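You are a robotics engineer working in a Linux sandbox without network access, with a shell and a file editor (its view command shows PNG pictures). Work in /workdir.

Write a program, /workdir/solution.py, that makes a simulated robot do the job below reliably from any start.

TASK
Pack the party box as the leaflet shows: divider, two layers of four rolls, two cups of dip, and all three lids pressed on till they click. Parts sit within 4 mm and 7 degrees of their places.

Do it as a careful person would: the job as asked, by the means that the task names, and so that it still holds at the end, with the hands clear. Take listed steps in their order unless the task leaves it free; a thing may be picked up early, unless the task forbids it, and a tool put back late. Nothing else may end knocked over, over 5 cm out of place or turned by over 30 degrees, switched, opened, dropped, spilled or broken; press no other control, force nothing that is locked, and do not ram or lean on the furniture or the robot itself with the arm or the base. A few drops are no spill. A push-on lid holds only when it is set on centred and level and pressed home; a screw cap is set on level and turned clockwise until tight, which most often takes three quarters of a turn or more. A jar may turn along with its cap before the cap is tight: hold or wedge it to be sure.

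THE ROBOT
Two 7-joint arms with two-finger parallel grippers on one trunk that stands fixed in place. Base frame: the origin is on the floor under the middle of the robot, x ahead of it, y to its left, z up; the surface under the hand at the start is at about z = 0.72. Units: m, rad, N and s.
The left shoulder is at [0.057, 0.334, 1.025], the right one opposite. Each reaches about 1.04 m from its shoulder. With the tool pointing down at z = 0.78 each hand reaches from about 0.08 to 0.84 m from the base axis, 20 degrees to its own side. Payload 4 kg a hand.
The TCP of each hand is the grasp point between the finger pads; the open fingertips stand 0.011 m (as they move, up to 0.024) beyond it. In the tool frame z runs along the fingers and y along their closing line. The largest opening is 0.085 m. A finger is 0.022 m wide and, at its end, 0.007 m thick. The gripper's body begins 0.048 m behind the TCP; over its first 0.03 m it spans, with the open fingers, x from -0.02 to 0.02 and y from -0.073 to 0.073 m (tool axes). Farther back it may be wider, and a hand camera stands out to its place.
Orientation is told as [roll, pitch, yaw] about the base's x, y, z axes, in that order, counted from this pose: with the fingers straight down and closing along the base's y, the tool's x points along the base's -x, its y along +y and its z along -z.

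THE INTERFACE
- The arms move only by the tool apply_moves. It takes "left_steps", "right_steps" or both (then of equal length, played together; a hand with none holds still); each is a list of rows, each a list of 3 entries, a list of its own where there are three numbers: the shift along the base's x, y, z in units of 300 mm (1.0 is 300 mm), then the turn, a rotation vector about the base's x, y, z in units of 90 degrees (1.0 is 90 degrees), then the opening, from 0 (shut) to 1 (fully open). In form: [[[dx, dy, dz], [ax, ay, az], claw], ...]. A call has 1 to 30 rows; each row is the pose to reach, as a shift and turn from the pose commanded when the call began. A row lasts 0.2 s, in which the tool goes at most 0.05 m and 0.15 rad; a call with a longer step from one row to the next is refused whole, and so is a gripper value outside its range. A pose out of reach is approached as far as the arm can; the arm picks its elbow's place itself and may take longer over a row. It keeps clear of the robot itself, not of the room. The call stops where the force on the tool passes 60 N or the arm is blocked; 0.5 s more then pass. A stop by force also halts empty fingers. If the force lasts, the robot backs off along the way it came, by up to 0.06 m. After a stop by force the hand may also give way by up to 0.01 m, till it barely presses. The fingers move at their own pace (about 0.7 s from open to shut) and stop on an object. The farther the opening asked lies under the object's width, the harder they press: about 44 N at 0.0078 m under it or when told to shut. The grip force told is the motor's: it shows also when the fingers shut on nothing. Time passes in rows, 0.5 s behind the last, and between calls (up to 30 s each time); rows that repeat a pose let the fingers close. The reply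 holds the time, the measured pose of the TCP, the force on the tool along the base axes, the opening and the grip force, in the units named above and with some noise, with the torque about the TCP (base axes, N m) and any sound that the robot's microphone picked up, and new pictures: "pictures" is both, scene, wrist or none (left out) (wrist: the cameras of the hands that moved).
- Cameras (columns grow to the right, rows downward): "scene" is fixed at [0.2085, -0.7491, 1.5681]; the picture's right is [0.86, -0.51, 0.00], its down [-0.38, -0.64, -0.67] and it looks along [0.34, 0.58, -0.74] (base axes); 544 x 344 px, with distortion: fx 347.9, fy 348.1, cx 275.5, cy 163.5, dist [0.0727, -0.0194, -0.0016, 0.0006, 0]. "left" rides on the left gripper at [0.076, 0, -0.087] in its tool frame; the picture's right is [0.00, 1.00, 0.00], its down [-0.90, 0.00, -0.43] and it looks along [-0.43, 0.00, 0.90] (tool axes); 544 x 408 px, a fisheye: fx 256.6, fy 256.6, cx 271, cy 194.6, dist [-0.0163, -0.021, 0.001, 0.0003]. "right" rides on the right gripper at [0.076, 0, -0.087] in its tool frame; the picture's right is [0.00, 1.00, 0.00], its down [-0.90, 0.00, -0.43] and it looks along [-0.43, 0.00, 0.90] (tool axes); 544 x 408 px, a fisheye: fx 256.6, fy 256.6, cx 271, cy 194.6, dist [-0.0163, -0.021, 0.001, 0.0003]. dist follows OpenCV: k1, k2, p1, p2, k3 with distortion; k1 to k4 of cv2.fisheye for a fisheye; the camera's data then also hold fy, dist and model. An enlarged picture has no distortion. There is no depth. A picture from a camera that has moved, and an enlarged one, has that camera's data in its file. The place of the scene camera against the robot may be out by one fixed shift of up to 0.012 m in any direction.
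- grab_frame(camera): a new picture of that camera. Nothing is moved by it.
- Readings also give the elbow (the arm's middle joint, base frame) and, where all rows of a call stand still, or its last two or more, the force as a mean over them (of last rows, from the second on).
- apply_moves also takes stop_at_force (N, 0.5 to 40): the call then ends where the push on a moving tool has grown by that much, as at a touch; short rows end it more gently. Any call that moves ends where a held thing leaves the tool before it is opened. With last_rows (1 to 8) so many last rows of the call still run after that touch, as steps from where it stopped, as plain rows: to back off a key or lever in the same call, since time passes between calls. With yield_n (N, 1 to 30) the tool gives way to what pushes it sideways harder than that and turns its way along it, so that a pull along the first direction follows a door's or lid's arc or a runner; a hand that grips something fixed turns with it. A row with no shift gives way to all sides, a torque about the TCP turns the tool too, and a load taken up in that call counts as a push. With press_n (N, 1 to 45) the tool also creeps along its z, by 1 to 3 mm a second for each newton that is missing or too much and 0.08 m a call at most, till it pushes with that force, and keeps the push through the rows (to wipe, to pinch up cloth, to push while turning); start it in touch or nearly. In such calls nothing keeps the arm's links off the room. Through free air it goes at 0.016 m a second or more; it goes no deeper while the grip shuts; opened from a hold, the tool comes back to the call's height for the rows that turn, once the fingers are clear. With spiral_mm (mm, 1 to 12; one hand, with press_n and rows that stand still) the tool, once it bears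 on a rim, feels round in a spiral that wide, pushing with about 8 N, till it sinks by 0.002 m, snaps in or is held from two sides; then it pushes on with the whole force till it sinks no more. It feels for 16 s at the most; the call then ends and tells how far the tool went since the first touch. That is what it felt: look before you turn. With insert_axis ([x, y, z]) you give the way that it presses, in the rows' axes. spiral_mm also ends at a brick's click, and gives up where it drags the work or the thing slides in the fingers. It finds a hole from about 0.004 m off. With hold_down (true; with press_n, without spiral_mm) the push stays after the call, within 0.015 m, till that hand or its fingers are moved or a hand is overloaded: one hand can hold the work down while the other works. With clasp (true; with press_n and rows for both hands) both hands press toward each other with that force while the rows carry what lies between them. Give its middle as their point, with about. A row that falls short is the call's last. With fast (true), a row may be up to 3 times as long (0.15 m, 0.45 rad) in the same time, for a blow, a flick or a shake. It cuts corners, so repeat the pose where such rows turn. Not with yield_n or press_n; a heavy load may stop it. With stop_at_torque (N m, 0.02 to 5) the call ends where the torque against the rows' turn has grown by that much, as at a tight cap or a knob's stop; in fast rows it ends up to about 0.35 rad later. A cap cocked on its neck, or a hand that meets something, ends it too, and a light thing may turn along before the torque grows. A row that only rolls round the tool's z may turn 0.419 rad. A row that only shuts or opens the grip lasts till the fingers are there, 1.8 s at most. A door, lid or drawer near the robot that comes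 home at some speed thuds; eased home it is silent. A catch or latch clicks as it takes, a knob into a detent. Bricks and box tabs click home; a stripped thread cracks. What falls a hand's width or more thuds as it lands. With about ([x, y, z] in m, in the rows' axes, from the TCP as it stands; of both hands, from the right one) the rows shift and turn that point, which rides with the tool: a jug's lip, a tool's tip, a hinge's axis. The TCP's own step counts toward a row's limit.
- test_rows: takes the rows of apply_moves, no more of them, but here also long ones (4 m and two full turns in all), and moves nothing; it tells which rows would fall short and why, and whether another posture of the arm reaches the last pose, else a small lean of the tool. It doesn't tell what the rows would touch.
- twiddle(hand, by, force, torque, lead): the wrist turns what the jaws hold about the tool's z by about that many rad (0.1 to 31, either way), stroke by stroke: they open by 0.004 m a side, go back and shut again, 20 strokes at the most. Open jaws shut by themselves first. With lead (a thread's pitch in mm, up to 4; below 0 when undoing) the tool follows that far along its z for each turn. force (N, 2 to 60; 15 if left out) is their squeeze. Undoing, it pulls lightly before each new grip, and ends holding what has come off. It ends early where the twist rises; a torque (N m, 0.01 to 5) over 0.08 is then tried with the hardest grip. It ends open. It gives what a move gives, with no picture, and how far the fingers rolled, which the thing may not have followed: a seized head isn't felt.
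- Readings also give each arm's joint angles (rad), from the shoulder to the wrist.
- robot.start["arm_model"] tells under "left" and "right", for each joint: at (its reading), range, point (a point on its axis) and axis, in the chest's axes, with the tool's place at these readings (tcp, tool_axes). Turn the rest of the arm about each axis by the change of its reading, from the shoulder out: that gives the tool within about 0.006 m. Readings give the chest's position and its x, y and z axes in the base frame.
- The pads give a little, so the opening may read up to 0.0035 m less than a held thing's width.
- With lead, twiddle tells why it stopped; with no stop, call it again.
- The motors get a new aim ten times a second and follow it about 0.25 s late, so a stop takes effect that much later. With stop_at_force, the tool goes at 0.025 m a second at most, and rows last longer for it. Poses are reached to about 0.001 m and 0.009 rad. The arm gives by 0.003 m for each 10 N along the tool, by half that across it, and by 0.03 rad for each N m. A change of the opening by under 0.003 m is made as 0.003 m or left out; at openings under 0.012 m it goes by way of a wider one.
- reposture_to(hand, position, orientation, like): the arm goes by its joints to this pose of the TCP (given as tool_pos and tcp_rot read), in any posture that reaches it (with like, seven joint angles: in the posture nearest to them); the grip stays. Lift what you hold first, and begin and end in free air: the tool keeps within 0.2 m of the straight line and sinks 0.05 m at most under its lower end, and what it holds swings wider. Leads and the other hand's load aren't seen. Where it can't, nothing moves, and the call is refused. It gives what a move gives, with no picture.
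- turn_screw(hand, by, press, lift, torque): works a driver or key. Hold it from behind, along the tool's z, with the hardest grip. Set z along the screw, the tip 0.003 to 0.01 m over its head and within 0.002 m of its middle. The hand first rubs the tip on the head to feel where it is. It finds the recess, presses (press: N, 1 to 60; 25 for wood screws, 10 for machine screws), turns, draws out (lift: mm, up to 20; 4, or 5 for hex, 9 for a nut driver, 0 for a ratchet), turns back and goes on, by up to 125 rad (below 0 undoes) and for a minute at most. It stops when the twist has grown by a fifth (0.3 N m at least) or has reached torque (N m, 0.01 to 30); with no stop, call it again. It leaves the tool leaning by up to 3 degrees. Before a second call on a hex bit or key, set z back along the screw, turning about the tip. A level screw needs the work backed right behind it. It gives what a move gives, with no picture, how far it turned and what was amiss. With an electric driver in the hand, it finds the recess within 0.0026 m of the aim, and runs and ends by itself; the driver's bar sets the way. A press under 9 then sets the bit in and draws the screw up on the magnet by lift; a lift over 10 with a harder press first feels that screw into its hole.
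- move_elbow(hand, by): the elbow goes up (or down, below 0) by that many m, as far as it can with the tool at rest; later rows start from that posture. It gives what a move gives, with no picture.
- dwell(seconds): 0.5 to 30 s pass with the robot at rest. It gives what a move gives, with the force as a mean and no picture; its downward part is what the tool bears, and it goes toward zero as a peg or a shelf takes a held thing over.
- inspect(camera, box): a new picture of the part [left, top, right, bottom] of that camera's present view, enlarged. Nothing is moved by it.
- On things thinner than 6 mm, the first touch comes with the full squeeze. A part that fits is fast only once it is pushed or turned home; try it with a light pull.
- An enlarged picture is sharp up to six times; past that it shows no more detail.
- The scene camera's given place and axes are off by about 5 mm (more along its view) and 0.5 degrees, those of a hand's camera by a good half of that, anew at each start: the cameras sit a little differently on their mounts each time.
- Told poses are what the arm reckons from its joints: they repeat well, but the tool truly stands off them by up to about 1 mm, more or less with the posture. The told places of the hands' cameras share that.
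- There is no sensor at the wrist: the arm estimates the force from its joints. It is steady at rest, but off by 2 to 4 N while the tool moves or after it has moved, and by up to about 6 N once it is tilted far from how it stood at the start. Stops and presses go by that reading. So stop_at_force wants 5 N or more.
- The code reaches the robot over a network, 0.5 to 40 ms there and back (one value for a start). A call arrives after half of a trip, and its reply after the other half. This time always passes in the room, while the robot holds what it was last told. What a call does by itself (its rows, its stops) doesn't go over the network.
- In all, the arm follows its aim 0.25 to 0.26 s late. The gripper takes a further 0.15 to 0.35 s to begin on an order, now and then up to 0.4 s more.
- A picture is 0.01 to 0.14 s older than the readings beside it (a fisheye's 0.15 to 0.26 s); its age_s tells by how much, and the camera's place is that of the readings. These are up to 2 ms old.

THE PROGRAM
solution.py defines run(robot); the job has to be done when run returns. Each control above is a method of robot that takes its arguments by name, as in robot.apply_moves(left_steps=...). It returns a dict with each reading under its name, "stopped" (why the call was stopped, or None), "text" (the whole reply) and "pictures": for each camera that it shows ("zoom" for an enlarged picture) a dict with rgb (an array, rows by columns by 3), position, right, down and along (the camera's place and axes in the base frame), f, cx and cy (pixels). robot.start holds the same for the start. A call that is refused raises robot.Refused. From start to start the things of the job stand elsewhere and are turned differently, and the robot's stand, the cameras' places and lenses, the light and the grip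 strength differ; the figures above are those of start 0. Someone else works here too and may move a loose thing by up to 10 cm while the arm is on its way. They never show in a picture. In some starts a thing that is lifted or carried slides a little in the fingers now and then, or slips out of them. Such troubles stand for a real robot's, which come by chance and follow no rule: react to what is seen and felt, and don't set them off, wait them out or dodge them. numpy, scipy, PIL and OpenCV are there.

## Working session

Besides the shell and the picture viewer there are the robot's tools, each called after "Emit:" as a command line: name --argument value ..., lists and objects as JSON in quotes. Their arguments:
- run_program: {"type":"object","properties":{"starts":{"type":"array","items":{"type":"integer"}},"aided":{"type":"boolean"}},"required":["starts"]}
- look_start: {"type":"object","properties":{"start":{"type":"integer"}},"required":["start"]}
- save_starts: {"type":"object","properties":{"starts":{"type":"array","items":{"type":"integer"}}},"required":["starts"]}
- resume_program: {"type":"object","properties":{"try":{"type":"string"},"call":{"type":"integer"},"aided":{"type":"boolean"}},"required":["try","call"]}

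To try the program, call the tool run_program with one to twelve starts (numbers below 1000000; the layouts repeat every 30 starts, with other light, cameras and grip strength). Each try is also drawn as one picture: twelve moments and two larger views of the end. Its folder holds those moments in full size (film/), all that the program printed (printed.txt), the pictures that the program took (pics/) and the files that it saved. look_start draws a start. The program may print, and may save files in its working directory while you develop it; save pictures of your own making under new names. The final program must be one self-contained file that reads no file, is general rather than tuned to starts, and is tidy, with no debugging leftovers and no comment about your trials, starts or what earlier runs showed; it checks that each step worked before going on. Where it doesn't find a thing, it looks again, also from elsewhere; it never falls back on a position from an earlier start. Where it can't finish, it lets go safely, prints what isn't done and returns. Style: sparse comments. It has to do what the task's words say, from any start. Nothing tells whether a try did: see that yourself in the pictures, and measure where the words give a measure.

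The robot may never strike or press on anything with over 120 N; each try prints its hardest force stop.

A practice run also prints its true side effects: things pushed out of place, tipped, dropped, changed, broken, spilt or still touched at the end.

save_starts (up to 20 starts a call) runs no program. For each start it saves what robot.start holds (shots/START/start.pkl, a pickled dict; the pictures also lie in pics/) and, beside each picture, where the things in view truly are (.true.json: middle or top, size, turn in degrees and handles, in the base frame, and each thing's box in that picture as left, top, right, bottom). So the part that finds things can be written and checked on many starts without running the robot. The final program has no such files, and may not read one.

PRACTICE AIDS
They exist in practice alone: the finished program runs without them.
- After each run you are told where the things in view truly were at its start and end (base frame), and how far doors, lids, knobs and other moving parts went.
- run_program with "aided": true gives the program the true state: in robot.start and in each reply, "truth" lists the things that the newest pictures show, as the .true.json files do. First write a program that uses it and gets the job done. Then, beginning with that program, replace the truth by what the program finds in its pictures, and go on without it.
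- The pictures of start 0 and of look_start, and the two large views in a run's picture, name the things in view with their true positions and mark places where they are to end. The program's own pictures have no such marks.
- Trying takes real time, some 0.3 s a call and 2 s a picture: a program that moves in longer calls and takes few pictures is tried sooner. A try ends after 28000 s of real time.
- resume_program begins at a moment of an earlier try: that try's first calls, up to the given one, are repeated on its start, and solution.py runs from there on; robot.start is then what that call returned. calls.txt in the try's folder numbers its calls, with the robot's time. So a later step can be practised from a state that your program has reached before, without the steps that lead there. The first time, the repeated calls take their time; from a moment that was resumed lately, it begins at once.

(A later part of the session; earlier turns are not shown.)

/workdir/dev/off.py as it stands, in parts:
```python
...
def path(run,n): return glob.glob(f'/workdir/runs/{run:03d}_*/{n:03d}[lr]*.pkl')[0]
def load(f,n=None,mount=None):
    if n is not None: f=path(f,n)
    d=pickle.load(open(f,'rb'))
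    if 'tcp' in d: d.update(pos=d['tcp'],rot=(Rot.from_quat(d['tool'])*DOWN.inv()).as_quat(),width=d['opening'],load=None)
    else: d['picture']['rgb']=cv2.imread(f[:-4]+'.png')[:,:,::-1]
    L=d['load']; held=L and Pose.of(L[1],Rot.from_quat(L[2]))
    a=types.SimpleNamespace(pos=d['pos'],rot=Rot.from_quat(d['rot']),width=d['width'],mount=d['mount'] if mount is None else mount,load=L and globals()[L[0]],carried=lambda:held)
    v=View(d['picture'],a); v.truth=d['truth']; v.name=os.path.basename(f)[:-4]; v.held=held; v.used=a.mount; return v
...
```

Emit:
save_starts --starts '[100,101,102,103,104,105,106,107,108,109,110,111,112,113,114,115,116,117,118,119]'

```text
shots/100: start.pkl, pics/000_scene.true.json, pics/000_right.true.json, pics/000_left.true.json
shots/101: start.pkl, pics/000_scene.true.json, pics/000_right.true.json, pics/000_left.true.json
shots/102: start.pkl, pics/000_scene.true.json, pics/000_right.true.json, pics/000_left.true.json
shots/103: start.pkl, pics/000_scene.true.json, pics/000_right.true.json, pics/000_left.true.json
shots/104: start.pkl, pics/000_scene.true.json, pics/000_right.true.json, pics/000_left.true.json
shots/105: start.pkl, pics/000_scene.true.json, pics/000_right.true.json, pics/000_left.true.json
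shots/106: start.pkl, pics/000_scene.true.json, pics/000_right.true.json, pics/000_left.true.json
shots/107: start.pkl, pics/000_scene.true.json, pics/000_right.true.json, pics/000_left.true.json
shots/108: start.pkl, pics/000_scene.true.json, pics/000_right.true.json, pics/000_left.true.json
shots/109: start.pkl, pics/000_scene.true.json, pics/000_right.true.json, pics/000_left.true.json
shots/110: start.pkl, pics/000_scene.true.json, pics/000_right.true.json, pics/000_left.true.json
shots/111: start.pkl, pics/000_scene.true.json, pics/000_right.true.json, pics/000_left.true.json
shots/112: start.pkl, pics/000_scene.true.json, pics/000_right.true.json, pics/000_left.true.json
shots/113: start.pkl, pics/000_scene.true.json, pics/000_right.true.json, pics/000_left.true.json
shots/114: start.pkl, pics/000_scene.true.json, pics/000_right.true.json, pics/000_left.true.json
shots/115: start.pkl, pics/000_scene.true.json, pics/000_right.true.json, pics/000_left.true.json
shots/116: start.pkl, pics/000_scene.true.json, pics/000_right.true.json, pics/000_left.true.json
shots/117: start.pkl, pics/000_scene.true.json, pics/000_right.true.json, pics/000_left.true.json
shots/118: start.pkl, pics/000_scene.true.json, pics/000_right.true.json, pics/000_left.true.json
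shots/119: start.pkl, pics/000_scene.true.json, pics/000_right.true.json, pics/000_left.true.json
```

Emit:
save_starts --starts '[120,121,122,123,124,125,126,127,128,129,130,131,132,133,134,135,136,137,138,139]'

```text
shots/120: start.pkl, pics/000_scene.true.json, pics/000_right.true.json, pics/000_left.true.json
shots/121: start.pkl, pics/000_scene.true.json, pics/000_right.true.json, pics/000_left.true.json
shots/122: start.pkl, pics/000_scene.true.json, pics/000_right.true.json, pics/000_left.true.json
shots/123: start.pkl, pics/000_scene.true.json, pics/000_right.true.json, pics/000_left.true.json
shots/124: start.pkl, pics/000_scene.true.json, pics/000_right.true.json, pics/000_left.true.json
shots/125: start.pkl, pics/000_scene.true.json, pics/000_right.true.json, pics/000_left.true.json
shots/126: start.pkl, pics/000_scene.true.json, pics/000_right.true.json, pics/000_left.true.json
shots/127: start.pkl, pics/000_scene.true.json, pics/000_right.true.json, pics/000_left.true.json
shots/128: start.pkl, pics/000_scene.true.json, pics/000_right.true.json, pics/000_left.true.json
shots/129: start.pkl, pics/000_scene.true.json, pics/000_right.true.json, pics/000_left.true.json
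shots/130: start.pkl, pics/000_scene.true.json, pics/000_right.true.json, pics/000_left.true.json
shots/131: start.pkl, pics/000_scene.true.json, pics/000_right.true.json, pics/000_left.true.json
shots/132: start.pkl, pics/000_scene.true.json, pics/000_right.true.json, pics/000_left.true.json
shots/133: start.pkl, pics/000_scene.true.json, pics/000_right.true.json, pics/000_left.true.json
shots/134: start.pkl, pics/000_scene.true.json, pics/000_right.true.json, pics/000_left.true.json
shots/135: start.pkl, pics/000_scene.true.json, pics/000_right.true.json, pics/000_left.true.json
shots/136: start.pkl, pics/000_scene.true.json, pics/000_right.true.json, pics/000_left.true.json
shots/137: start.pkl, pics/000_scene.true.json, pics/000_right.true.json, pics/000_left.true.json
shots/138: start.pkl, pics/000_scene.true.json, pics/000_right.true.json, pics/000_left.true.json
shots/139: start.pkl, pics/000_scene.true.json, pics/000_right.true.json, pics/000_left.true.json
```

```bash
cd /workdir; ls shots | tr '\n' ' '; ls shots/100 shots/100/pics; cat > /tmp/t.py <<'E'
import pickle,glob,numpy as np,cv2,os
out=[]
for d in sorted(glob.glob('/workdir/shots/*'),key=lambda d:int(os.path.basename(d))):
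    s=pickle.load(open(d+'/start.pkl','rb')); row=[int(os.path.basename(d))]
    for c in ('right','left'):
        im=s['pictures'][c]['rgb'].astype(np.float32)[:290,60:480]; g=im.mean(-1)
        red=(im[...,0]>1.6*im[...,1])&(im[...,0]>1.5*im[...,2])&(im[...,0]>30)
        lap=cv2.Laplacian(g,cv2.CV_32F)
        gx=np.hypot(*np.gradient(g)); gb=np.hypot(*np.gradient(cv2.GaussianBlur(g,None,2)))
        row+=[int(np.median(im[...,0][red])),round(float(np.median(np.abs(lap[red]))),1),round(float(np.percentile(gx,99.5)/np.percentile(gb,99.5)),2)]
    out.append(row)
out.sort(key=lambda r:r[1]+r[4])
print(' | '.join(' '.join(map(str,r)) for r in out))
E
python /tmp/t.py
```

```text
0 1 10 100 101 102 103 104 105 106 107 108 109 11 110 111 112 113 114 115 116 117 118 119 12 120 121 122 123 124 125 126 127 128 129 13 130 131 132 133 134 135 136 137 138 139 14 15 16 17 18 19 2 20 21 22 23 24 25 26 27 28 29 3 4 5 6 7 8 9 shots/100:
pics
start.pkl

shots/100/pics:
000_left.json
000_left.png
000_left.true.json
000_right.json
000_right.png
000_right.true.json
000_scene.json
000_scene.png
000_scene.true.json
102 73 3.7 2.36 91 4.0 2.1 | 112 86 2.3 2.34 86 2.7 2.08 | 134 92 5.3 2.73 92 2.0 2.26 | 110 76 4.0 2.79 111 3.0 2.24 | 121 100 4.7 2.7 87 3.3 2.66 | 14 83 2.0 2.03 105 4.7 2.16 | 109 87 4.3 2.92 101 3.7 1.8 | 129 86 4.7 2.62 102 3.7 2.4 | 119 83 3.0 2.12 106 4.7 2.54 | 25 97 2.7 2.69 93 3.7 1.82 | 8 100 2.3 2.35 91 3.0 2.54 | 104 98 3.0 2.82 93 3.3 2.17 | 124 99 4.3 2.87 92 3.3 2.44 | 101 78 2.7 1.86 114 5.0 2.12 | 28 96 4.0 2.48 97 4.3 2.57 | 2 88 4.3 2.44 106 3.3 2.53 | 10 98 2.0 1.89 96 3.0 2.4 | 26 93 2.0 2.22 102 3.0 2.75 | 23 98 4.0 2.49 100 2.0 1.98 | 120 90 2.7 1.8 108 2.7 2.26 | 16 97 2.7 2.31 102 3.0 2.44 | 122 107 2.3 2.24 92 3.3 2.19 | 133 105 4.3 2.21 94 2.0 2.2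 | 125 94 2.0 2.39 108 3.3 2.4 | 114 94 2.3 2.63 109 2.3 2.14 | 0 104 4.7 2.35 102 2.7 2.52 | 27 97 3.0 2.73 110 5.3 2.64 | 13 101 3.3 2.84 107 4.3 2.07 | 113 93 2.3 2.78 115 4.3 2.37 | 19 92 1.7 1.76 117 2.3 2.09 | 126 98 5.0 2.49 112 3.0 2.31 | 139 94 2.0 2.14 117 2.0 1.95 | 21 115 2.0 2.03 98 5.3 2.26 | 103 119 4.3 1.91 94 4.3 2.22 | 11 103 3.7 2.45 111 4.3 2.45 | 18 108 3.7 2.57 107 4.3 2.32 | 138 114 3.0 2.47 105 3.0 2.47 | 4 103 3.3 2.09 117 3.0 2.43 | 130 100 5.0 2.25 120 3.0 2.41 | 5 92 3.3 2.53 130 2.7 2.48 | 105 102 3.7 2.75 120 3.0 2.37 | 115 109 3.3 2.76 114 3.7 2.66 | 136 89 4.0 1.85 135 3.0 2.08 | 128 118 3.0 2.33 107 4.7 2.69 | 29 122 3.0 2.45 105 3.7 2.61 | 107 109 3.3 2.66 118 2.3 1.96 | 6 111 2.7 2.76 118 2.7 2.02 | 118 126 2.7 2.21 104 2.3 2.19 | 106 116 2.7 2.05 115 3.0 2.88 | 127 122 3.7 2.1 109 3.3 2.16 | 20 103 2.7 2.45 129 2.7 2.1 | 117 118 3.7 2.08 115 4.3 2.3 | 135 111 2.7 2.32 123 5.3 2.2 | 1 119 3.7 2.52 116 2.3 2.32 | 3 111 3.7 2.41 124 4.3 2.21 | 111 113 3.7 2.85 123 2.7 2.35 | 108 118 5.3 2.23 121 3.7 2.7 | 131 116 3.0 2.34 124 2.7 2.36 | 9 120 4.3 2.8 121 3.7 2.3 | 24 133 2.7 2.21 117 2.3 2.16 | 100 109 4.0 2.49 144 4.7 2.71 | 17 130 4.3 2.43 126 3.7 2.49 | 116 124 5.0 3.0 134 3.3 2.17 | 137 133 2.0 1.94 129 3.3 2.34 | 22 128 3.0 2.35 138 3.3 1.88 | 132 123 4.0 2.35 150 4.0 2.56 | 15 152 2.7 2.58 131 2.3 2.11 | 7 172 3.3 2.36 115 2.7 2.55 | 123 135 2.7 2.12 158 3.7 2.27 | 12 140 4.0 2.25 156 4.3 2.54
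```

```bash
cd /workdir; wc -l dev/src/*; cat dev/src/1core.py dev/src/2fit.py
```

```text
  325 dev/src/1core.py
  163 dev/src/2fit.py
  190 dev/src/3shapes.py
  656 dev/src/4job.py
 1334 total
"""Packs the party box in the leaflet's order, measuring everything with the hand cameras."""
import cv2
import numpy as np
from scipy.fft import fft2, ifft2
from scipy.ndimage import gaussian_filter, gaussian_filter1d, map_coordinates, maximum_filter
from scipy.optimize import least_squares
from scipy.spatial.transform import Rotation as Rot

MM = 0.001
DEG = np.pi / 180
X, Y, Z = np.eye(3)

TABLE = 0.72
FLOOR = TABLE + 4 * MM
RIM = TABLE + 62 * MM

FULL = 85.3 * MM
WRIST = 0.309
NEAREST, REACH = 0.28, 0.72
CAMERA = np.array([0.076, 0, -0.087])
DOWN = Rot.from_euler('y', np.pi)


class Trouble(Exception):
    """The job cannot go on."""


class Slip(Exception):
    """The part is no longer in the hand."""


def unit(v):
    return v / np.linalg.norm(v, axis=-1, keepdims=True)


def heading(angle):
    return np.array([np.cos(angle), np.sin(angle), 0])


def wrap(angle, period=np.pi):
    return (angle + period / 2) % period - period / 2


def level(point, z):
    return np.array([point[0], point[1], z])


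def apart(a, b):
    return np.hypot(a[0] - b[0], a[1] - b[1])


def tips(opening):
    """How far the fingertips stand beyond the TCP."""
    return np.sqrt(0.0575 ** 2 - (0.037 - (FULL - opening) / 2) ** 2) - 0.033


def turned(yaw, lean=(0, 0, 0)):
    return Rot.from_rotvec(lean) * Rot.from_rotvec(yaw * Z)


def handy(yaw):
    """This yaw or its opposite, whichever keeps the hand's camera off the robot's side."""
    return 160 * DEG + wrap(yaw - 160 * DEG)


class Pose:
    """Place of a thing: position, yaw, and a lean about the base's x and y."""

    def __init__(self, at, yaw=0.0, lean=(0.0, 0.0, 0.0), score=0.0):
        self.at, self.yaw, self.lean, self.score = np.array(at, float), yaw, np.array(lean, float), score
        self.rot = turned(yaw, lean)
        self.tilt = np.linalg.norm(lean)

    @classmethod
    def of(cls, at, rot):
        up = rot.apply(Z)
        axis = np.cross(Z, up)
        lean = axis * np.arccos(np.clip(up[2], -1, 1)) / max(np.linalg.norm(axis), 1e-12)
        return cls(at, (Rot.from_rotvec(-lean) * rot).as_rotvec()[2], lean)

    def __call__(self, local):
        return self.at + self.rot.apply(local)

    def local(self, point):
        return self.rot.inv().apply(point - self.at)

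    def moved(self, by):
        return Pose(self.at + by, self.yaw, self.lean)


class View:
    """A picture with its camera, corrected for the way the camera sits on its mount."""

    def __init__(self, picture, arm):
        self.picture = picture
        self.rgb = picture['rgb'].astype(np.float32)
        u, _, vt = np.linalg.svd(np.array([picture['right'], picture['down'], picture['along']]).T)
        self.told_axes = u @ vt
        self.focal = np.array([picture['f'], picture.get('fy', picture['f'])])
        self.centre = np.array([picture['cx'], picture['cy']]) - 0.5
        self.fisheye = picture.get('model') == 'fisheye'
        self.hand, self.opening = Pose.of(arm.pos, arm.rot), arm.width
        self.load = arm.load and (arm.carried(), arm.load.bulk)
        self.mount(arm.mount)

    def mount(self, error):
        self.eye = self.picture['position'] + self.told_axes @ error[:3]
        self.axes = self.told_axes @ Rot.from_rotvec(error[3:]).as_matrix()

    def project(self, points):
        c = (points - self.eye) @ self.axes
        if not self.fisheye:
            return c[..., :2] / np.maximum(c[..., 2:], 1e-6) * self.focal + self.centre
        r = np.maximum(np.linalg.norm(c[..., :2], axis=-1, keepdims=True), 1e-9)
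        t = np.arctan2(r, c[..., 2:])
        return c[..., :2] / r * t * np.polyval(np.r_[self.picture['dist'][::-1], 1], t * t) * self.focal + self.centre

    def pixel(self, points):
        return np.median(np.linalg.norm(points - self.eye, axis=-1)) / self.focal[0]

    def hides(self, frame, blocks, points):
        eye, ray = frame.local(self.eye), (points - self.eye) @ frame.rot.as_matrix() + 1e-9
        hidden = False
        for low, high in blocks:
            a, b = (low - eye) / ray, (high - eye) / ray
            enter, leave = np.minimum(a, b).max(-1), np.maximum(a, b).min(-1)
            hidden = hidden | (enter < leave) & (0 < leave) & (leave < 0.97)
        return hidden

    def sees(self, points):
        """Whether points lie in the picture and not behind the hand or its load."""
        uv = self.project(points)
        rows, cols = self.rgb.shape[:2]
        ok = (uv > 3).all(-1) & (uv[..., 0] < cols - 4) & (uv[..., 1] < rows - 4)
        ok &= unit(points - self.eye) @ self.axes[:, 2] > np.cos(60 * DEG)
        w, t = self.opening / 2, -tips(self.opening)
        blocks = [((-0.038, -0.045, 0.06), (0.04, 0.045, 0.3)), ((-0.02, -0.075, 0.048), (0.02, 0.075, 0.08))]
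        for s in (-1, 1):
            blocks += [((-0.0125, s * (w - 0.001), t - 0.001), (0.0125, s * (w + 0.015), t + 0.039)),
                       ((-0.02, s * min(w + 0.002, 0.02), t + 0.038), (0.02, s * (w + 0.036), 0.05))]
        ok &= ~self.hides(self.hand, blocks, points)
        if self.load:
            ok &= ~self.hides(*self.load, points)
        return ok

    def sample(self, image, points):
        uv = self.project(points)
        return map_coordinates(image, [uv[..., 1], uv[..., 0]], order=1, mode='nearest')

    def colour(self, points):
        """The median shares of red, green and blue at these points."""
        rgb = np.stack([self.sample(self.rgb[..., i], points) for i in range(3)], -1)
        return np.median(rgb / (rgb.sum(-1, keepdims=True) + 15), 0)


PARKS = {side: (np.array([0.48, y, 1.28]), turned(np.pi, -40 * DEG * Y)) for side, y in (('left', 0.36), ('right', -0.5))}


class Arm:
    def __init__(self, robot, side):
        self.robot, self.side, self.reply = robot, side, robot.start
        self.model = robot.start['arm_model'][side]
        self.chest = np.array(robot.start['chest position'])
        self.shoulder = self.chest + self.model['point'][1]
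        self.mount = np.zeros(6)
        self.opening = FULL
        self.load = self.grasp = self.source = None
        self.clicks = 0

    def read(self, name):
        return np.array(self.reply[f'{self.side}_{name}'])

    pos = property(lambda self: self.read('tool_pos'))
    rot = property(lambda self: Rot.from_euler('xyz', self.read('tcp_rot')))
    width = property(lambda self: float(self.read('gripper_width')))
    squeeze = property(lambda self: float(self.read('gripper_force')))

    def tool_at(self, joints):
        p, r = np.array(self.model['tcp']), Rot.from_matrix(np.array(self.model['tool_axes']).T)
        for i in range(6, -1, -1):
            turn = Rot.from_rotvec(np.array(self.model['axis'][i]) * (joints[i] - self.model['at'][i]))
            p, r = self.model['point'][i] + turn.apply(p - self.model['point'][i]), turn * r
        return p + self.chest, r * DOWN.inv()

    def stretch(self, p, r):
        return np.linalg.norm(p + WRIST * r.apply(Z) - self.shoulder)

    def strain(self, targets, pitch=0.0, margin=0.0):
        """By how much the worst of these poses is too far from the shoulder, or too near."""
        spans = [self.stretch(t.at, t.rot * Rot.from_rotvec(pitch * Y)) for t in targets]
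        return max(max(spans) - REACH + margin, NEAREST + margin - min(spans), 0)

    def pitch(self, targets):
        """The least turn about the closing line with which the hand reaches all these poses."""
        return min(np.arange(-24, 25, 2) * DEG, key=lambda angle: 100 * self.strain(targets, angle) + abs(angle))

    def posture(self, p, r):
        """Goes to a pose with the elbow up and the wrist in the middle of its range."""
        def miss(joints):
            a, b = self.tool_at(joints)
            return np.r_[a - p, 0.3 * (b * r.inv()).as_rotvec(), 0.002 * joints[2]]
        like = least_squares(miss, [0, 0.6, 0, 1.4, 0, 1.1, 0]).x
        self.reply = self.robot.reposture_to(hand=self.side, position=[float(a) for a in p],
                                             orientation=r.as_euler('xyz').tolist(), like=like.tolist())

    def raise_elbow(self):
        """Keeps the elbow up, away from whatever stands beside the table."""
        axis = unit(self.pos + WRIST * self.rot.apply(Z) - self.shoulder)
        out = self.read('elbow') - self.shoulder
        out -= (out @ axis) * axis
        sag = np.linalg.norm(out) * np.hypot(*axis[:2]) - out[2]
        if sag > 10 * MM:
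            self.reply = self.robot.move_elbow(hand=self.side, by=float(sag))
            log('  elbow', self.side, round(sag / MM), np.round((self.read('elbow') - self.shoulder - (self.read('elbow') - self.shoulder) @ axis * axis - out) / MM))

    def play(self, rows, **options):
        """Plays (shift, turn) rows; tells why they were stopped, if they were."""
        claw = float(np.clip(self.opening / FULL, 0, 1))
        steps = [[(np.asarray(d) / 0.3).tolist(), (np.asarray(t) / (np.pi / 2)).tolist(), claw] for d, t in rows]
        self.reply = self.robot.apply_moves(**{self.side + '_steps': steps}, **options)
        stopped = self.reply['stopped']
        self.clicks += any(word in str(self.reply.get('heard')) for word in ('snap', 'click'))
        log('HEARD', self.reply['heard']) if self.reply.get('heard') else None
        log('STOP', stopped[:110]) if stopped else None
        if stopped and self.load and 'left the tool' in stopped:
            raise Slip
        return stopped

    def shift(self, by, turn=(0, 0, 0), step=0.035, hold=0, **options):
        by, turn = np.asarray(by, float), np.asarray(turn, float)
        count = int(max(1, np.ceil(np.linalg.norm(by) / step), np.ceil(np.linalg.norm(turn) / 0.14)))
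        while count:
            part = min(count, 30 - hold)
            rows = [(by * (i + 1) / count, turn * (i + 1) / count) for i in range(part)]
            by, turn, count = by - rows[-1][0], turn - rows[-1][1], count - part
            stopped = self.play(rows + rows[-1:] * (0 if count else hold), **options)
            if stopped:
                return stopped
        return None

    def go(self, p, r=None, **options):
        if r is None:
            return self.shift(p - self.pos, **options)
        return self.shift(p - self.pos, (r * self.rot.inv()).as_rotvec(), **options)

    def travel(self, p, r, hold=0):
        """Moves in free air: up first, or down last."""
        if self.pos[2] < self.clear() - 3 * MM:
            self.free(level(self.pos, self.clear()), self.rot)
        self.raise_elbow()
        if p[2] < self.clear() - 3 * MM:
            self.free(level(p, self.clear()), r)
        self.free(p, r, hold)

    def free(self, p, r, hold=0):
        stopped = self.go(p, r, hold=hold)
        if stopped:
            raise Trouble(f'the {self.side} arm was stopped: {stopped}')

    def clear(self):
        """The height of the TCP at which the hand and its load pass over everything."""
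        below = self.pos[2] - self.carried().at[2] + self.load.height if self.load else 0
        return RIM + max(50 * MM, below + 14 * MM)

    def settle(self, p, r, within=0.5 * MM, pivot=(0, 0, 0)):
        """Homes in on a pose, judged at a pivot of the hand. Tiny steps are ignored by the arm unless it hops."""
        for _ in range(20):
            miss = p + r.apply(pivot) - self.pos - self.rot.apply(pivot)
            twist = (r * self.rot.inv()).as_rotvec()
            leaning = np.hypot(*twist[:2]) > 0.6 * DEG
            if np.hypot(*miss[:2]) < within and abs(miss[2]) < 0.7 * MM and abs(twist[2]) < within * 10 and not leaning:
                return
            step = miss * (1.0 if np.linalg.norm(miss) > MM else 0.4)
            turn = twist * (0.7 * leaning, 0.7 * leaning, 0.7)
            back = 0.8 * DEG * Z * (abs(twist[2]) >= within * 10)
            self.play([(step + 2 * MM * Z, turn - back), (step, turn)])

    def wait(self, rows=1, **options):
        return self.play([(np.zeros(3), np.zeros(3))] * rows, **options)

    def grip(self, opening):
        self.opening = opening
        self.wait()

    def hold(self, pose):
        self.grasp = self.rot.inv().apply(pose.at - self.pos), self.rot.inv() * pose.rot

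    def carried(self):
        return Pose.of(self.pos + self.rot.apply(self.grasp[0]), self.rot * self.grasp[1])

    def hand_for(self, goal):
        """The pose of the hand at which its load is at the goal."""
        r = goal.rot * self.grasp[1].inv()
        return goal.at - r.apply(self.grasp[0]), r

    def let_go(self, opening):
        self.load = None
        self.grip(opening)

    def park(self):
        self.travel(level(self.pos, max(self.pos[2], RIM + 0.15)), self.rot)
        self.travel(*PARKS[self.side])

    def look(self, point, height, yaw=np.pi, ahead=0.03, side=0.0, tilt=0.0):
        """A picture from above a point, leaning as far as the reach demands."""
        axis = np.cross(Z, unit(level(self.shoulder - point, 0)))
        for lean in np.arange(0, 46, 3) * DEG:
            r = Rot.from_rotvec(axis * lean) * turned(yaw, -tilt * Y)
            p = point + (r * DOWN).apply(np.array([ahead, side, -height]) - CAMERA)
            p[2] = max(p[2], self.clear() - 10 * MM + 0.05 * lean)
            if self.stretch(p, r) < REACH:
                break
        self.travel(p, r, hold=4)
        return self.view()

    def view(self):
        return View(self.robot.grab_frame(camera=self.side)['pictures'][self.side], self)

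    def zoom(self, wide, points):
        """An enlarged picture of these points, from the pose at which `wide` was taken."""
        uv = wide.project(points)
        middle, half = (uv.min(0) + uv.max(0)) / 2, max(np.ptp(uv, axis=0).max() / 2, 20)
        size = np.array(wide.rgb.shape[1::-1]) - 1
        box = np.r_[np.clip(middle - half, 0, size - 20), np.clip(middle + half, 20, size)]
        return View(self.robot.inspect(camera=self.side, box=[int(a) for a in box])['pictures']['zoom'], self)


# An outline has a row for each edge point: place, outward and lengthwise direction, and kind.
# The kind is the width of a bright line, or one of these:
FADES, EITHER = 0.0, -1.0

def line(a, b, outward, width=0.0, step=3 * MM):
    a, b = np.array(a, float), np.array(b, float)
    t = np.linspace(0, 1, max(int(np.linalg.norm(b - a) / step) + 2, 5))[:, None]
    return np.c_[a + t * (b - a), np.tile(np.r_[outward, unit(b - a), width], (len(t), 1))]


def rectangle(length, breadth, z, width=0.0, corner=8 * MM):
    a, b = length / 2, breadth / 2
    sides = [line((corner - a, s * b, z), (a - corner, s * b, z), s * Y, width) for s in (-1, 1)]
    return np.vstack(sides + [line((s * a, corner - b, z), (s * a, b - corner, z), s * X, width) for s in (-1, 1)])


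def circle(radius, z, width=0.0, count=72):
    out = np.array([heading(a) for a in np.arange(count) * 2 * np.pi / count])
    return np.c_[radius * out + z * Z, out, np.cross(Z, out), np.full(count, width)]


def bound(rings, eye, pick):
    """The outermost or innermost of several (radius, height) rings, as seen from the eye."""
    circles = np.array([circle(radius, z) for radius, z in rings])
    spans = [(radius * eye[2] - z * (circles[0, :, 3:6] @ eye)) / (eye[2] - z) for radius, z in rings]
    return circles[pick(spans, axis=0), np.arange(circles.shape[1])]


def block(size, eye, step=3 * MM):
    """The silhouette of a block, as seen from the eye."""
    half = np.array(size) / 2
    centre, edges = -half[2] * Z, []
    for i, along in enumerate(np.eye(3)):
        for signs in ((1, 1), (1, -1), (-1, 1), (-1, -1)):
            corner = np.insert(signs, i, 0)
            if (corner * (eye - centre) > half).sum() == 1:
                middle, run = centre + corner * half, along * max(half[i] - 2 * MM, 0.2 * MM)
                outward = unit(np.cross(along, middle - eye))
                outward *= np.sign(outward @ (middle - centre))
                edges.append(line(middle - run, middle + run, outward, step=min(step, np.linalg.norm(run) / 7)))
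    return np.vstack(edges)


def trace(view, image, points, outward, along, widths, reach):
    """How far out each edge is found from where it is expected, and how strong it is."""
    pixel = view.pixel(points)
    d, reach = pixel / 3, max(reach, 1.2 * pixel)
    margin = max(widths.max(), 0) / 2 + 4 * pixel
    offsets = np.arange(-int((reach + margin) / d), int((reach + margin) / d) + 1) * d
    spread = np.linspace(-1.2 * MM, 1.2 * MM, 5)
    grid = (points[:, None, None] + outward[:, None, None] * offsets[:, None, None]
            + along[:, None, None] * spread[:, None])
    slope = gaussian_filter1d(view.sample(image, grid).mean(2), 2.0, axis=1, order=1) * 3
    near = slope[:, np.abs(offsets) <= reach]
    slope[(widths == EITHER) & (near.max(1) > -near.min(1))] *= -1
    n, k = np.arange(len(points))[:, None], np.arange(len(offsets))
    half = np.where(widths > 0, np.maximum(np.round(widths / 2 / d), 3), 0).astype(int)[:, None]
    falls = np.maximum(-slope[n, np.clip(k + half, 0, k[-1])], 0)
    rises = np.maximum(slope[n, np.clip(k - half, 0, k[-1])], 0)
    strength = np.where(half > 0, np.sqrt(rises * falls), falls) * (np.abs(offsets) <= reach)
    best = strength.argmax(1)[:, None]

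    def peak(curve, near):
        window = np.clip(near + np.arange(-2, 3), 1, k[-1] - 1)
        i = np.take_along_axis(window, curve[n, window].argmax(1)[:, None], 1)
        a, b, c = curve[n, i - 1], curve[n, i], curve[n, i + 1]
        return (offsets[i] + d * np.clip((a - c) / np.minimum(2 * (a - 2 * b + c), -1e-9), -1, 1))[:, 0]

    outer = peak(-slope, best + half)
    return np.where(widths > 0, (outer + peak(slope, best - half)) / 2, outer), strength[n, best][:, 0]


def fit(views, shape, pose, free='xya', reaches=(4, 2, 1.2, 0.8), mount=None):
    """Moves an outline onto the edges in the views; a given camera mount is refined in place with it.

    `free` names what may change, in the thing's own axes: x, y, z, a (yaw), r (roll), p (pitch).
    The pose's score is the share of its visible edges that were met.
    """
    index = [i for i, name in enumerate('xyzrpa') if name in free]
    images = [shape.tone(view.rgb) for view in views]

    def posed(x):
        change = np.zeros(6)
        change[index] = x[:len(index)]
        shift, turn = turned(pose.yaw).apply(change.reshape(2, 3))
        if mount is not None:
            mount[:] = x[len(index):]
            for view in views:
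                view.mount(mount)
        return Pose(pose.at + shift, pose.yaw + turn[2], pose.lean + level(turn, 0))

    for reach in reaches:
        found, expected = [], 0
        for view, image in zip(views, images):
            edges = shape.outline(pose.local(view.eye))
            edges = edges[view.sees(pose(edges[:, :3]))]
            expected += len(edges)
            if len(edges) < 8:
                continue
            points, outward, along = pose(edges[:, :3]), pose.rot.apply(edges[:, 3:6]), pose.rot.apply(edges[:, 6:9])
            offset, strength = trace(view, image, points, outward, along, edges[:, 9], reach * MM)
            points = points + outward * offset[:, None]
            uv = view.project(points)
            normal = (view.project(points + along * MM) - uv)[:, ::-1] * (1, -1)
            normal /= ((view.project(points + outward * MM) - uv) * normal).sum(1, keepdims=True) + 1e-9
            normal /= shape.slack + shape.blur * view.pixel(points) / MM
            keep = strength > shape.contrast
            found.append((view, edges[keep, :3], uv[keep], normal[keep]))
        if sum(len(f[1]) for f in found) < 12:
            return pose.moved(0)

        def misses(x):
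            trial = posed(x)
            gaps = [((view.project(trial(p)) - uv) * normal).sum(1) for view, p, uv, normal in found]
            return np.concatenate(gaps + [0.08 * (x - start) / MM])

        start = np.r_[np.zeros(len(index)), mount if mount is not None else []]
        result = least_squares(misses, start, loss='cauchy', f_scale=max(0.5, reach / 3), x_scale=MM, max_nfev=25)
        pose = posed(result.x)
    pose.score = (np.abs(result.fun[:-len(start)]) < 1).sum() / expected
    pose.misses = result.fun[:-len(start)]
    return pose


def search(view, shape, centre, radius, count):
    """Likely places of a shape that lies level near `centre`, by matching edge directions on a map of the view."""
    step = 1.5 * MM
    n = cv2.getOptimalDFTSize(int(2 * (radius + shape.size) / step))
    ticks = (np.arange(n) - n // 2) * step
    edges = shape.outline(10 * Z)
    plane = edges[:, 2].max()
    edges = edges[edges[:, 2] > plane - 2 * MM]
    grid = centre + np.stack([*np.meshgrid(ticks, ticks, indexing='ij'), np.full((n, n), plane)], -1)
    image = view.sample(shape.tone(view.rgb), grid).astype(np.float32)
    gx, gy = np.gradient(cv2.GaussianBlur(image, None, 0.7))
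    field = (gx + 1j * gy) ** 2 / (gx ** 2 + gy ** 2 + shape.faint ** 2) * view.sees(grid)
    spectrum = fft2((gaussian_filter(field.real, 1.0) + 1j * gaussian_filter(field.imag, 1.0)).astype(np.complex64))
    yaws = np.arange(0, np.pi, 2.5 * DEG) if 'a' in shape.free else [0.0]
    maps = []
    for yaw in yaws:
        place, outward = ((edges[:, i] + 1j * edges[:, i + 1]) * np.exp(1j * yaw) for i in (0, 3))
        kernel = np.zeros((n, n), np.complex64)
        np.add.at(kernel, tuple(np.round(a / step).astype(int) for a in (place.real, place.imag)), outward ** 2)
        maps.append(ifft2(spectrum * np.conj(fft2(kernel))).real / len(edges))
    match, which = np.max(maps, 0), np.argmax(maps, 0)
    match[np.linalg.norm(grid - centre, axis=-1) > radius] = 0
    peaks = np.argwhere((match == maximum_filter(match, 9)) & (match > 0.12))
    peaks = sorted(map(tuple, peaks), key=lambda at: -match[at])[:count]
    return [Pose(grid[at] - plane * Z, yaws[which[at]]) for at in peaks]


def detect(view, shape, centre, radius, count=10):
    """All such things near `centre`, the best fit first. Large ones also show their height."""
    free = shape.free + 'z' * (shape.size > 0.08)
    found = [fit([view], shape, guess, free, (4, 2, 1.2)) for guess in search(view, shape, centre, radius, count)]
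    kept = []
    for pose in sorted(found, key=lambda pose: -pose.score):
        alone = all(apart(pose.at, other.at) > shape.spacing for other in kept)
        if alone and abs(pose.at[2] - centre[2]) < 15 * MM and shape.is_at(view, pose):
            kept.append(pose)
    return kept
```

```bash
cd /workdir; cat dev/src/3shapes.py; cat dev/build.sh dev/off.py /tmp/e.py dev/l.sh; cat dev/dbg.py
```

```text
def paleness(rgb):
    return rgb[..., 1:].mean(-1)


def yellowness(rgb):
    return rgb[..., 1] - rgb[..., 2]


def yellow_share(rgb):
    return 200 * yellowness(rgb) / (rgb[..., 1] + rgb[..., 2] + 20)


def blueness(rgb):
    return rgb[..., 2] - rgb[..., 0]


def solid(x, y, depth):
    return [(np.array([-x, -y, -depth]) * MM, np.array([x, y, 0]) * MM)]


class Shape:
    """A kind of thing. Its origin is the middle of its top, and the fingers close along its y."""
    tone = staticmethod(paleness)
    contrast, faint, sure = 2.0, 4.0, 0.6
    slack, blur, spacing = 0.25, 0.4, 45 * MM
    free, loose = 'xya', 'xyzarp'

    @classmethod
    def is_at(cls, view, pose):
        points = pose(cls.outline(pose.local(view.eye))[:, :3])
        return pose.score > cls.sure and view.sees(points).mean() > 0.3 and cls.tinted(view, pose)

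    @staticmethod
    def tinted(view, pose):
        return True


class Box(Shape):
    """Its x points to the rolls' end."""
    name, height, size = 'box', 58 * MM, 0.125
    spacing, slot, ribs = 0.11, -35 * MM, -14 * MM

    @staticmethod
    def outline(eye):
        return rectangle(203.2 * MM, 123.2 * MM, 0, 2 * MM)

    @classmethod
    def ribbed(cls, view, pose):
        """How much the ribs of the divider's slot stand out where this pose would have them."""
        points = pose([(cls.slot + u * MM, s * v * MM, cls.ribs) for s in (-1, 1) for v in (55.5, 57, 58.5)
                       for u in (-7, -3, 0, 3, 7)])
        tones = view.sample(paleness(view.rgb), points).reshape(-1, 5)
        lines = np.minimum(tones[:, 1] - tones[:, 0], tones[:, 3] - tones[:, 4])
        return np.clip(lines, -15, 15) @ view.sees(points).reshape(-1, 5).all(1)


class ShutBox(Box):
    @staticmethod
    def outline(eye):
        return BoxLid.outline(eye) + np.r_[BoxLid.home * Z, np.zeros(7)]


class Yellow(Shape):
    tone = staticmethod(yellowness)

    @staticmethod
    def tinted(view, pose):
        red, green, blue = view.colour(pose(line(-25 * MM * X, 25 * MM * X, Y)[:, :3] - MM * Z))
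        return min(red, green) > 1.35 * blue


class Divider(Yellow):
    name, height, size, bulk = 'divider', 54 * MM, 0.065, solid(59, 2, 54)
    contrast, faint, blur, sure, loose = 2.5, 6.0, 1.0, 0.75, 'xya'
    depth, width, openings = 20 * MM, 3 * MM, (30, 10, 0)

    @staticmethod
    def outline(eye):
        return block((118 * MM, 3 * MM, 54 * MM), eye)


class HeldDivider(Divider):
    """The fingers shade it and hide its middle."""
    tone = staticmethod(yellow_share)

    @staticmethod
    def outline(eye):
        edges = block((118 * MM, 3 * MM, 54 * MM), eye, 1.5 * MM)
        return edges[(edges[:, 0] < -20 * MM) | (edges[:, 0] > 45 * MM)]


class Liner(Shape):
    name, height, size, bulk = 'liner', 26 * MM, 0.09, solid(57, 63.5, 26)
    contrast, spacing = 0.8, 0.11
    depth, width, openings = 19 * MM, 3 * MM, (25, 10, 0)

    @staticmethod
    def outline(eye):
        walls = [((-54, y, 1), (54, y, 1), Y) for y in (-62, 0, 62)]
        ribs = [((-42, y, -13), (42, y, -13), Y) for y in (-31, 31)]
        bars = [((x, s * 6, -13), (x, s * 54, -13), X) for x in (-47.5, 47.5) for s in (-1, 1)]
        return np.vstack([line(np.array(a) * MM, np.array(b) * MM, out, 3 * MM) for a, b, out in walls + ribs + bars])


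class Roll(Yellow):
    """Its origin is its middle. The jaws close to less than a millimetre under its width, or they would crush it."""
    name, height, size, bulk = 'roll', 10 * MM, 0.05, solid(42, 11, 10)
    radius, straight, axis = 9 * MM, 32.8 * MM, 1.2 * MM * Z
    contrast, faint, sure, loose = 1.5, 5.0, 0.8, 'xya'
    slack, blur, spacing = 1.0, 0.6, 18 * MM
    depth, width, openings = 8.8 * MM, 20 * MM, (34, 26, 20.2)

    @classmethod
    def outline(cls, eye):
        eye = eye - cls.axis
        toward, edges = unit(eye * (0, 1, 1)), []
        near, across = min(cls.radius / np.hypot(eye[1], eye[2]), 1), np.cross(X, toward)
        for s in (-1, 1):
            out = near * toward + s * np.sqrt(1 - near ** 2) * across
            edges.append(line(out * cls.radius - 30 * MM * X, out * cls.radius + 30 * MM * X, out, step=4 * MM))
            ray = unit(eye - s * cls.straight * X)
            end = unit(s * X - s * ray[0] * ray)
            for angle in np.linspace(-45, 45, 10) * DEG:
                out = end * np.cos(angle) + across * np.sin(angle)
                edges.append(np.r_[s * cls.straight * X + out * cls.radius, out, np.cross(ray, out), FADES][None])
        return np.vstack(edges) + np.r_[cls.axis, np.zeros(7)]


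class Cup(Shape):
    name, height, size, bulk, radius = 'cup', 36 * MM, 0.03, solid(23, 23, 36), 25.75 * MM
    blur, free, loose = 0.9, 'xy', 'xyz'
    depth, width, openings = 12 * MM, 49.5 * MM, (64, 54, 46)

    @classmethod
    def outline(cls, eye):
        rim = bound([(cls.radius, 0), (cls.radius, -3.8 * MM)], eye, np.argmax)
        dip = bound([(24.55 * MM, 0), (23.9 * MM, -7.3 * MM)], eye, np.argmin)
        dip[:, 3:6] *= -1
        return np.vstack([rim, dip])

    @staticmethod
    def tinted(view, pose):
        return view.colour(pose(circle(14 * MM, -7 * MM)[:, :3]))[0] > 0.42


class HeldCup(Cup):
    """A cup gives a little in the grip."""

    @classmethod
    def outline(cls, eye):
        edges = Cup.outline(eye)
        edges[:, 1] *= 0.98
        return edges


class CupLid(Shape):
    name, height, size, bulk, radius = 'cup lid', 9 * MM, 0.03, solid(26, 26, 9), 28.2 * MM
    contrast, free, loose = 0.7, 'xy', 'xyzrp'
    depth, width, openings = 7.8 * MM, 56 * MM, (64, 59, 53.5)

    @classmethod
    def outline(cls, eye):
        skirt = circle(cls.radius, -cls.height, EITHER)
        shown = ((eye - skirt[:, :3]) * skirt[:, 3:6]).sum(1) > 0
        return np.vstack([circle(cls.radius, 0, EITHER), skirt[shown]])

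    @staticmethod
    def tinted(view, pose):
        return np.ptp(view.colour(pose(circle(12 * MM, 0)[:, :3]))) < 0.12


IN_HAND = {Divider: HeldDivider, Cup: HeldCup}


class BoxLid(Shape):
    """Its top is that of its blue handle."""
    name, height, size, bulk, home = 'box lid', 25 * MM, 0.125, solid(28, 7, 16), 17.5 * MM
    contrast, spacing, loose = 1.2, 0.11, 'xyza'
    depth, width, openings = 14 * MM, 14 * MM, (36, 18, 0)

    @staticmethod
    def outline(eye):
        return rectangle(211 * MM, 131 * MM, -23.3 * MM, 2.4 * MM, 12 * MM)

    @staticmethod
    def tinted(view, pose):
        red, _, blue = view.colour(pose(line(-20 * MM * X, 20 * MM * X, Y)[:, :3]))
        return blue > 1.6 * red
cd /workdir; cat dev/src/[1-4]*.py dev/dbg.py > solution.py; echo "$1" >> solution.py
cd /tmp && python - <<'P'
import runpy,builtins,dis,types
g=runpy.run_path('/workdir/solution.py')
def walk(c):
    for i in dis.get_instructions(c):
        if i.opname=='LOAD_GLOBAL' and i.argval not in g and not hasattr(builtins,i.argval): print('UNDEFINED',i.argval,c.co_name)
    for k in c.co_consts:
        if isinstance(k,types.CodeType): walk(k)
walk(compile(open('/workdir/solution.py').read(),'s','exec'))
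P
import pickle,glob,types,os,sys,time
src=''.join(open(f).read() for f in sorted(glob.glob('/workdir/dev/src/[1-4]*.py')))
exec(compile(src,'src','exec'),globals())
np.set_printoptions(suppress=True, linewidth=200)
Pose.__repr__ = lambda p: f'[{p.at[0]*1e3:.2f} {p.at[1]*1e3:.2f} {p.at[2]*1e3:.2f} a{p.yaw/DEG:.2f}' + (f' l{p.lean[0]/DEG:.1f},{p.lean[1]/DEG:.1f}' if p.tilt else '') + f' s{p.score:.2f}]'
def log(*a): pass
def path(run,n): return glob.glob(f'/workdir/runs/{run:03d}_*/{n:03d}[lr]*.pkl')[0]
def load(f,n=None,mount=None):
    if n is not None: f=path(f,n)
    d=pickle.load(open(f,'rb'))
    if 'tcp' in d: d.update(pos=d['tcp'],rot=(Rot.from_quat(d['tool'])*DOWN.inv()).as_quat(),width=d['opening'],load=None)
    else: d['picture']['rgb']=cv2.imread(f[:-4]+'.png')[:,:,::-1]
    L=d['load']; held=L and Pose.of(L[1],Rot.from_quat(L[2]))
    a=types.SimpleNamespace(pos=d['pos'],rot=Rot.from_quat(d['rot']),width=d['width'],mount=d['mount'] if mount is None else mount,load=L and globals()[L[0]],carried=lambda:held)
    v=View(d['picture'],a); v.truth=d['truth']; v.name=os.path.basename(f)[:-4]; v.held=held; v.used=a.mount; return v
def things(v, name): return [t for t in v.truth if name in t['name']]
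def draw(v,shape,pose,sc=1,im=None):
    if im is None: im=cv2.resize(v.picture['rgb'][:,:,::-1],None,fx=sc,fy=sc,interpolation=cv2.INTER_CUBIC)
    e=shape.outline(pose.local(v.eye)); p=pose(e[:,:3]); ok=v.sees(p)
    for (a,b),k in zip((v.project(p)+0.5)*sc-0.5,ok):
        if abs(a)+abs(b)<1e4: cv2.circle(im,(int(a*8),int(b*8)),7,(0,255,0) if k else (255,0,255),-1,cv2.LINE_AA,3)
    return im
def sheet(ims,cols=3,out='/workdir/pics/m.png',sc=1):
    ims=[cv2.resize(i,None,fx=sc,fy=sc,interpolation=cv2.INTER_AREA) for i in ims]
    H=max(i.shape[0] for i in ims);W=max(i.shape[1] for i in ims)
    ims=[np.pad(i,((0,H-i.shape[0]),(0,W-i.shape[1]),(0,0))) for i in ims]
    while len(ims)%cols: ims.append(ims[0]*0)
    cv2.imwrite(out,np.vstack([np.hstack(ims[i:i+cols]) for i in range(0,len(ims),cols)]))
def sub(f,a,b):
    s=open(f).read(); assert s.count(a)==1,(f,a,s.count(a)); open(f,'w').write(s.replace(a,b))
def between(f,a,b,new):
    s=open(f).read(); i=s.index(a); j=s.index(b,i+1) if b else len(s); open(f,'w').write(s[:i]+new+s[j:])
C,F,S,J=['/workdir/dev/src/'+n for n in ('1core.py','2fit.py','3shapes.py','4job.py')]
# l.sh [run] [width]: log(s) of the last or given run
cd /workdir; r=${1:-$(ls runs | tail -1 | cut -c1-3)}; for d in runs/${r}_*; do echo "## $d"; cut -c1-${2:-200} $d/log.txt; done


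import pickle, sys
np.set_printoptions(suppress=True, linewidth=200)
Pose.__repr__ = lambda p: f'[{p.at[0]*1e3:.1f} {p.at[1]*1e3:.1f} {p.at[2]*1e3:.1f} a{p.yaw/DEG:.1f}' + (f' l{p.lean[0]/DEG:.1f},{p.lean[1]/DEG:.1f}' if p.tilt else '') + f' s{p.score:.2f}]'
_n, _last, _chk = [0], [None], [None]
_log = open('log.txt', 'w')
def log(*a):
    print(f'{_n[0]:03d}', *a, file=_log, flush=True, end=' ' if a[0] == 'CHECK' and _last[0] else '\n')
    if a[0] == 'CHECK' and _last[0]: _chk[0] = a[2] * MM; truth(_last[0], a[1])
def truth(t, name):
    b = [x for x in t if x['name'] == 'party box']
    if not b: return print(file=_log)
    box = Pose(level(b[0]['centre'], RIM), (b[0]['yaw'] + 180) * DEG); out = []
    for x in t:
        c = box.local(np.array(x['centre']))
        if (name in x['name']) and (name != 'roll' or apart(c, _chk[0]) < 0.016) and abs(c[0]) < 0.11 and abs(c[1]) < 0.07: out.append(f"({c[0]*1e3:.0f} {c[1]*1e3:.0f} {c[2]*1e3:.0f} a{wrap(x['yaw']*DEG-box.yaw, np.pi/2)/DEG:.0f} t{x['tilt']})")
    print('true', *out, file=_log, flush=True)
def keep(view, arm, tag):
    _n[0] += 1; name = f'{_n[0]:03d}{tag}_{sys._getframe(2).f_code.co_name if sys._getframe(2).f_code.co_name != "look" else sys._getframe(3).f_code.co_name}'
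    pic = dict(view.picture); ok, png = cv2.imencode('.png', pic.pop('rgb')[:, :, ::-1]); open(name + '.png', 'wb').write(png.tobytes())
    pickle.dump(dict(picture=pic, pos=arm.pos, rot=arm.rot.as_quat(), width=arm.width, mount=arm.mount.copy(), truth=_last[0],
                     load=arm.load and (arm.load.__name__, arm.carried().at, arm.carried().rot.as_quat())), open(name + '.pkl', 'wb'))
def _view(self):
    o = self.robot.grab_frame(camera=self.side); v = View(o['pictures'][self.side], self); _last[0] = o.get('truth'); keep(v, self, self.side[0]); return v
Arm.view = _view
_zoom = Arm.zoom
def _z(self, wide, points):
    v = _zoom(self, wide, points); keep(v, self, self.side[0] + 'z'); return v
Arm.zoom = _z
SKIP = ()
def skip(name): return any(name.startswith(s) for s in SKIP)
```

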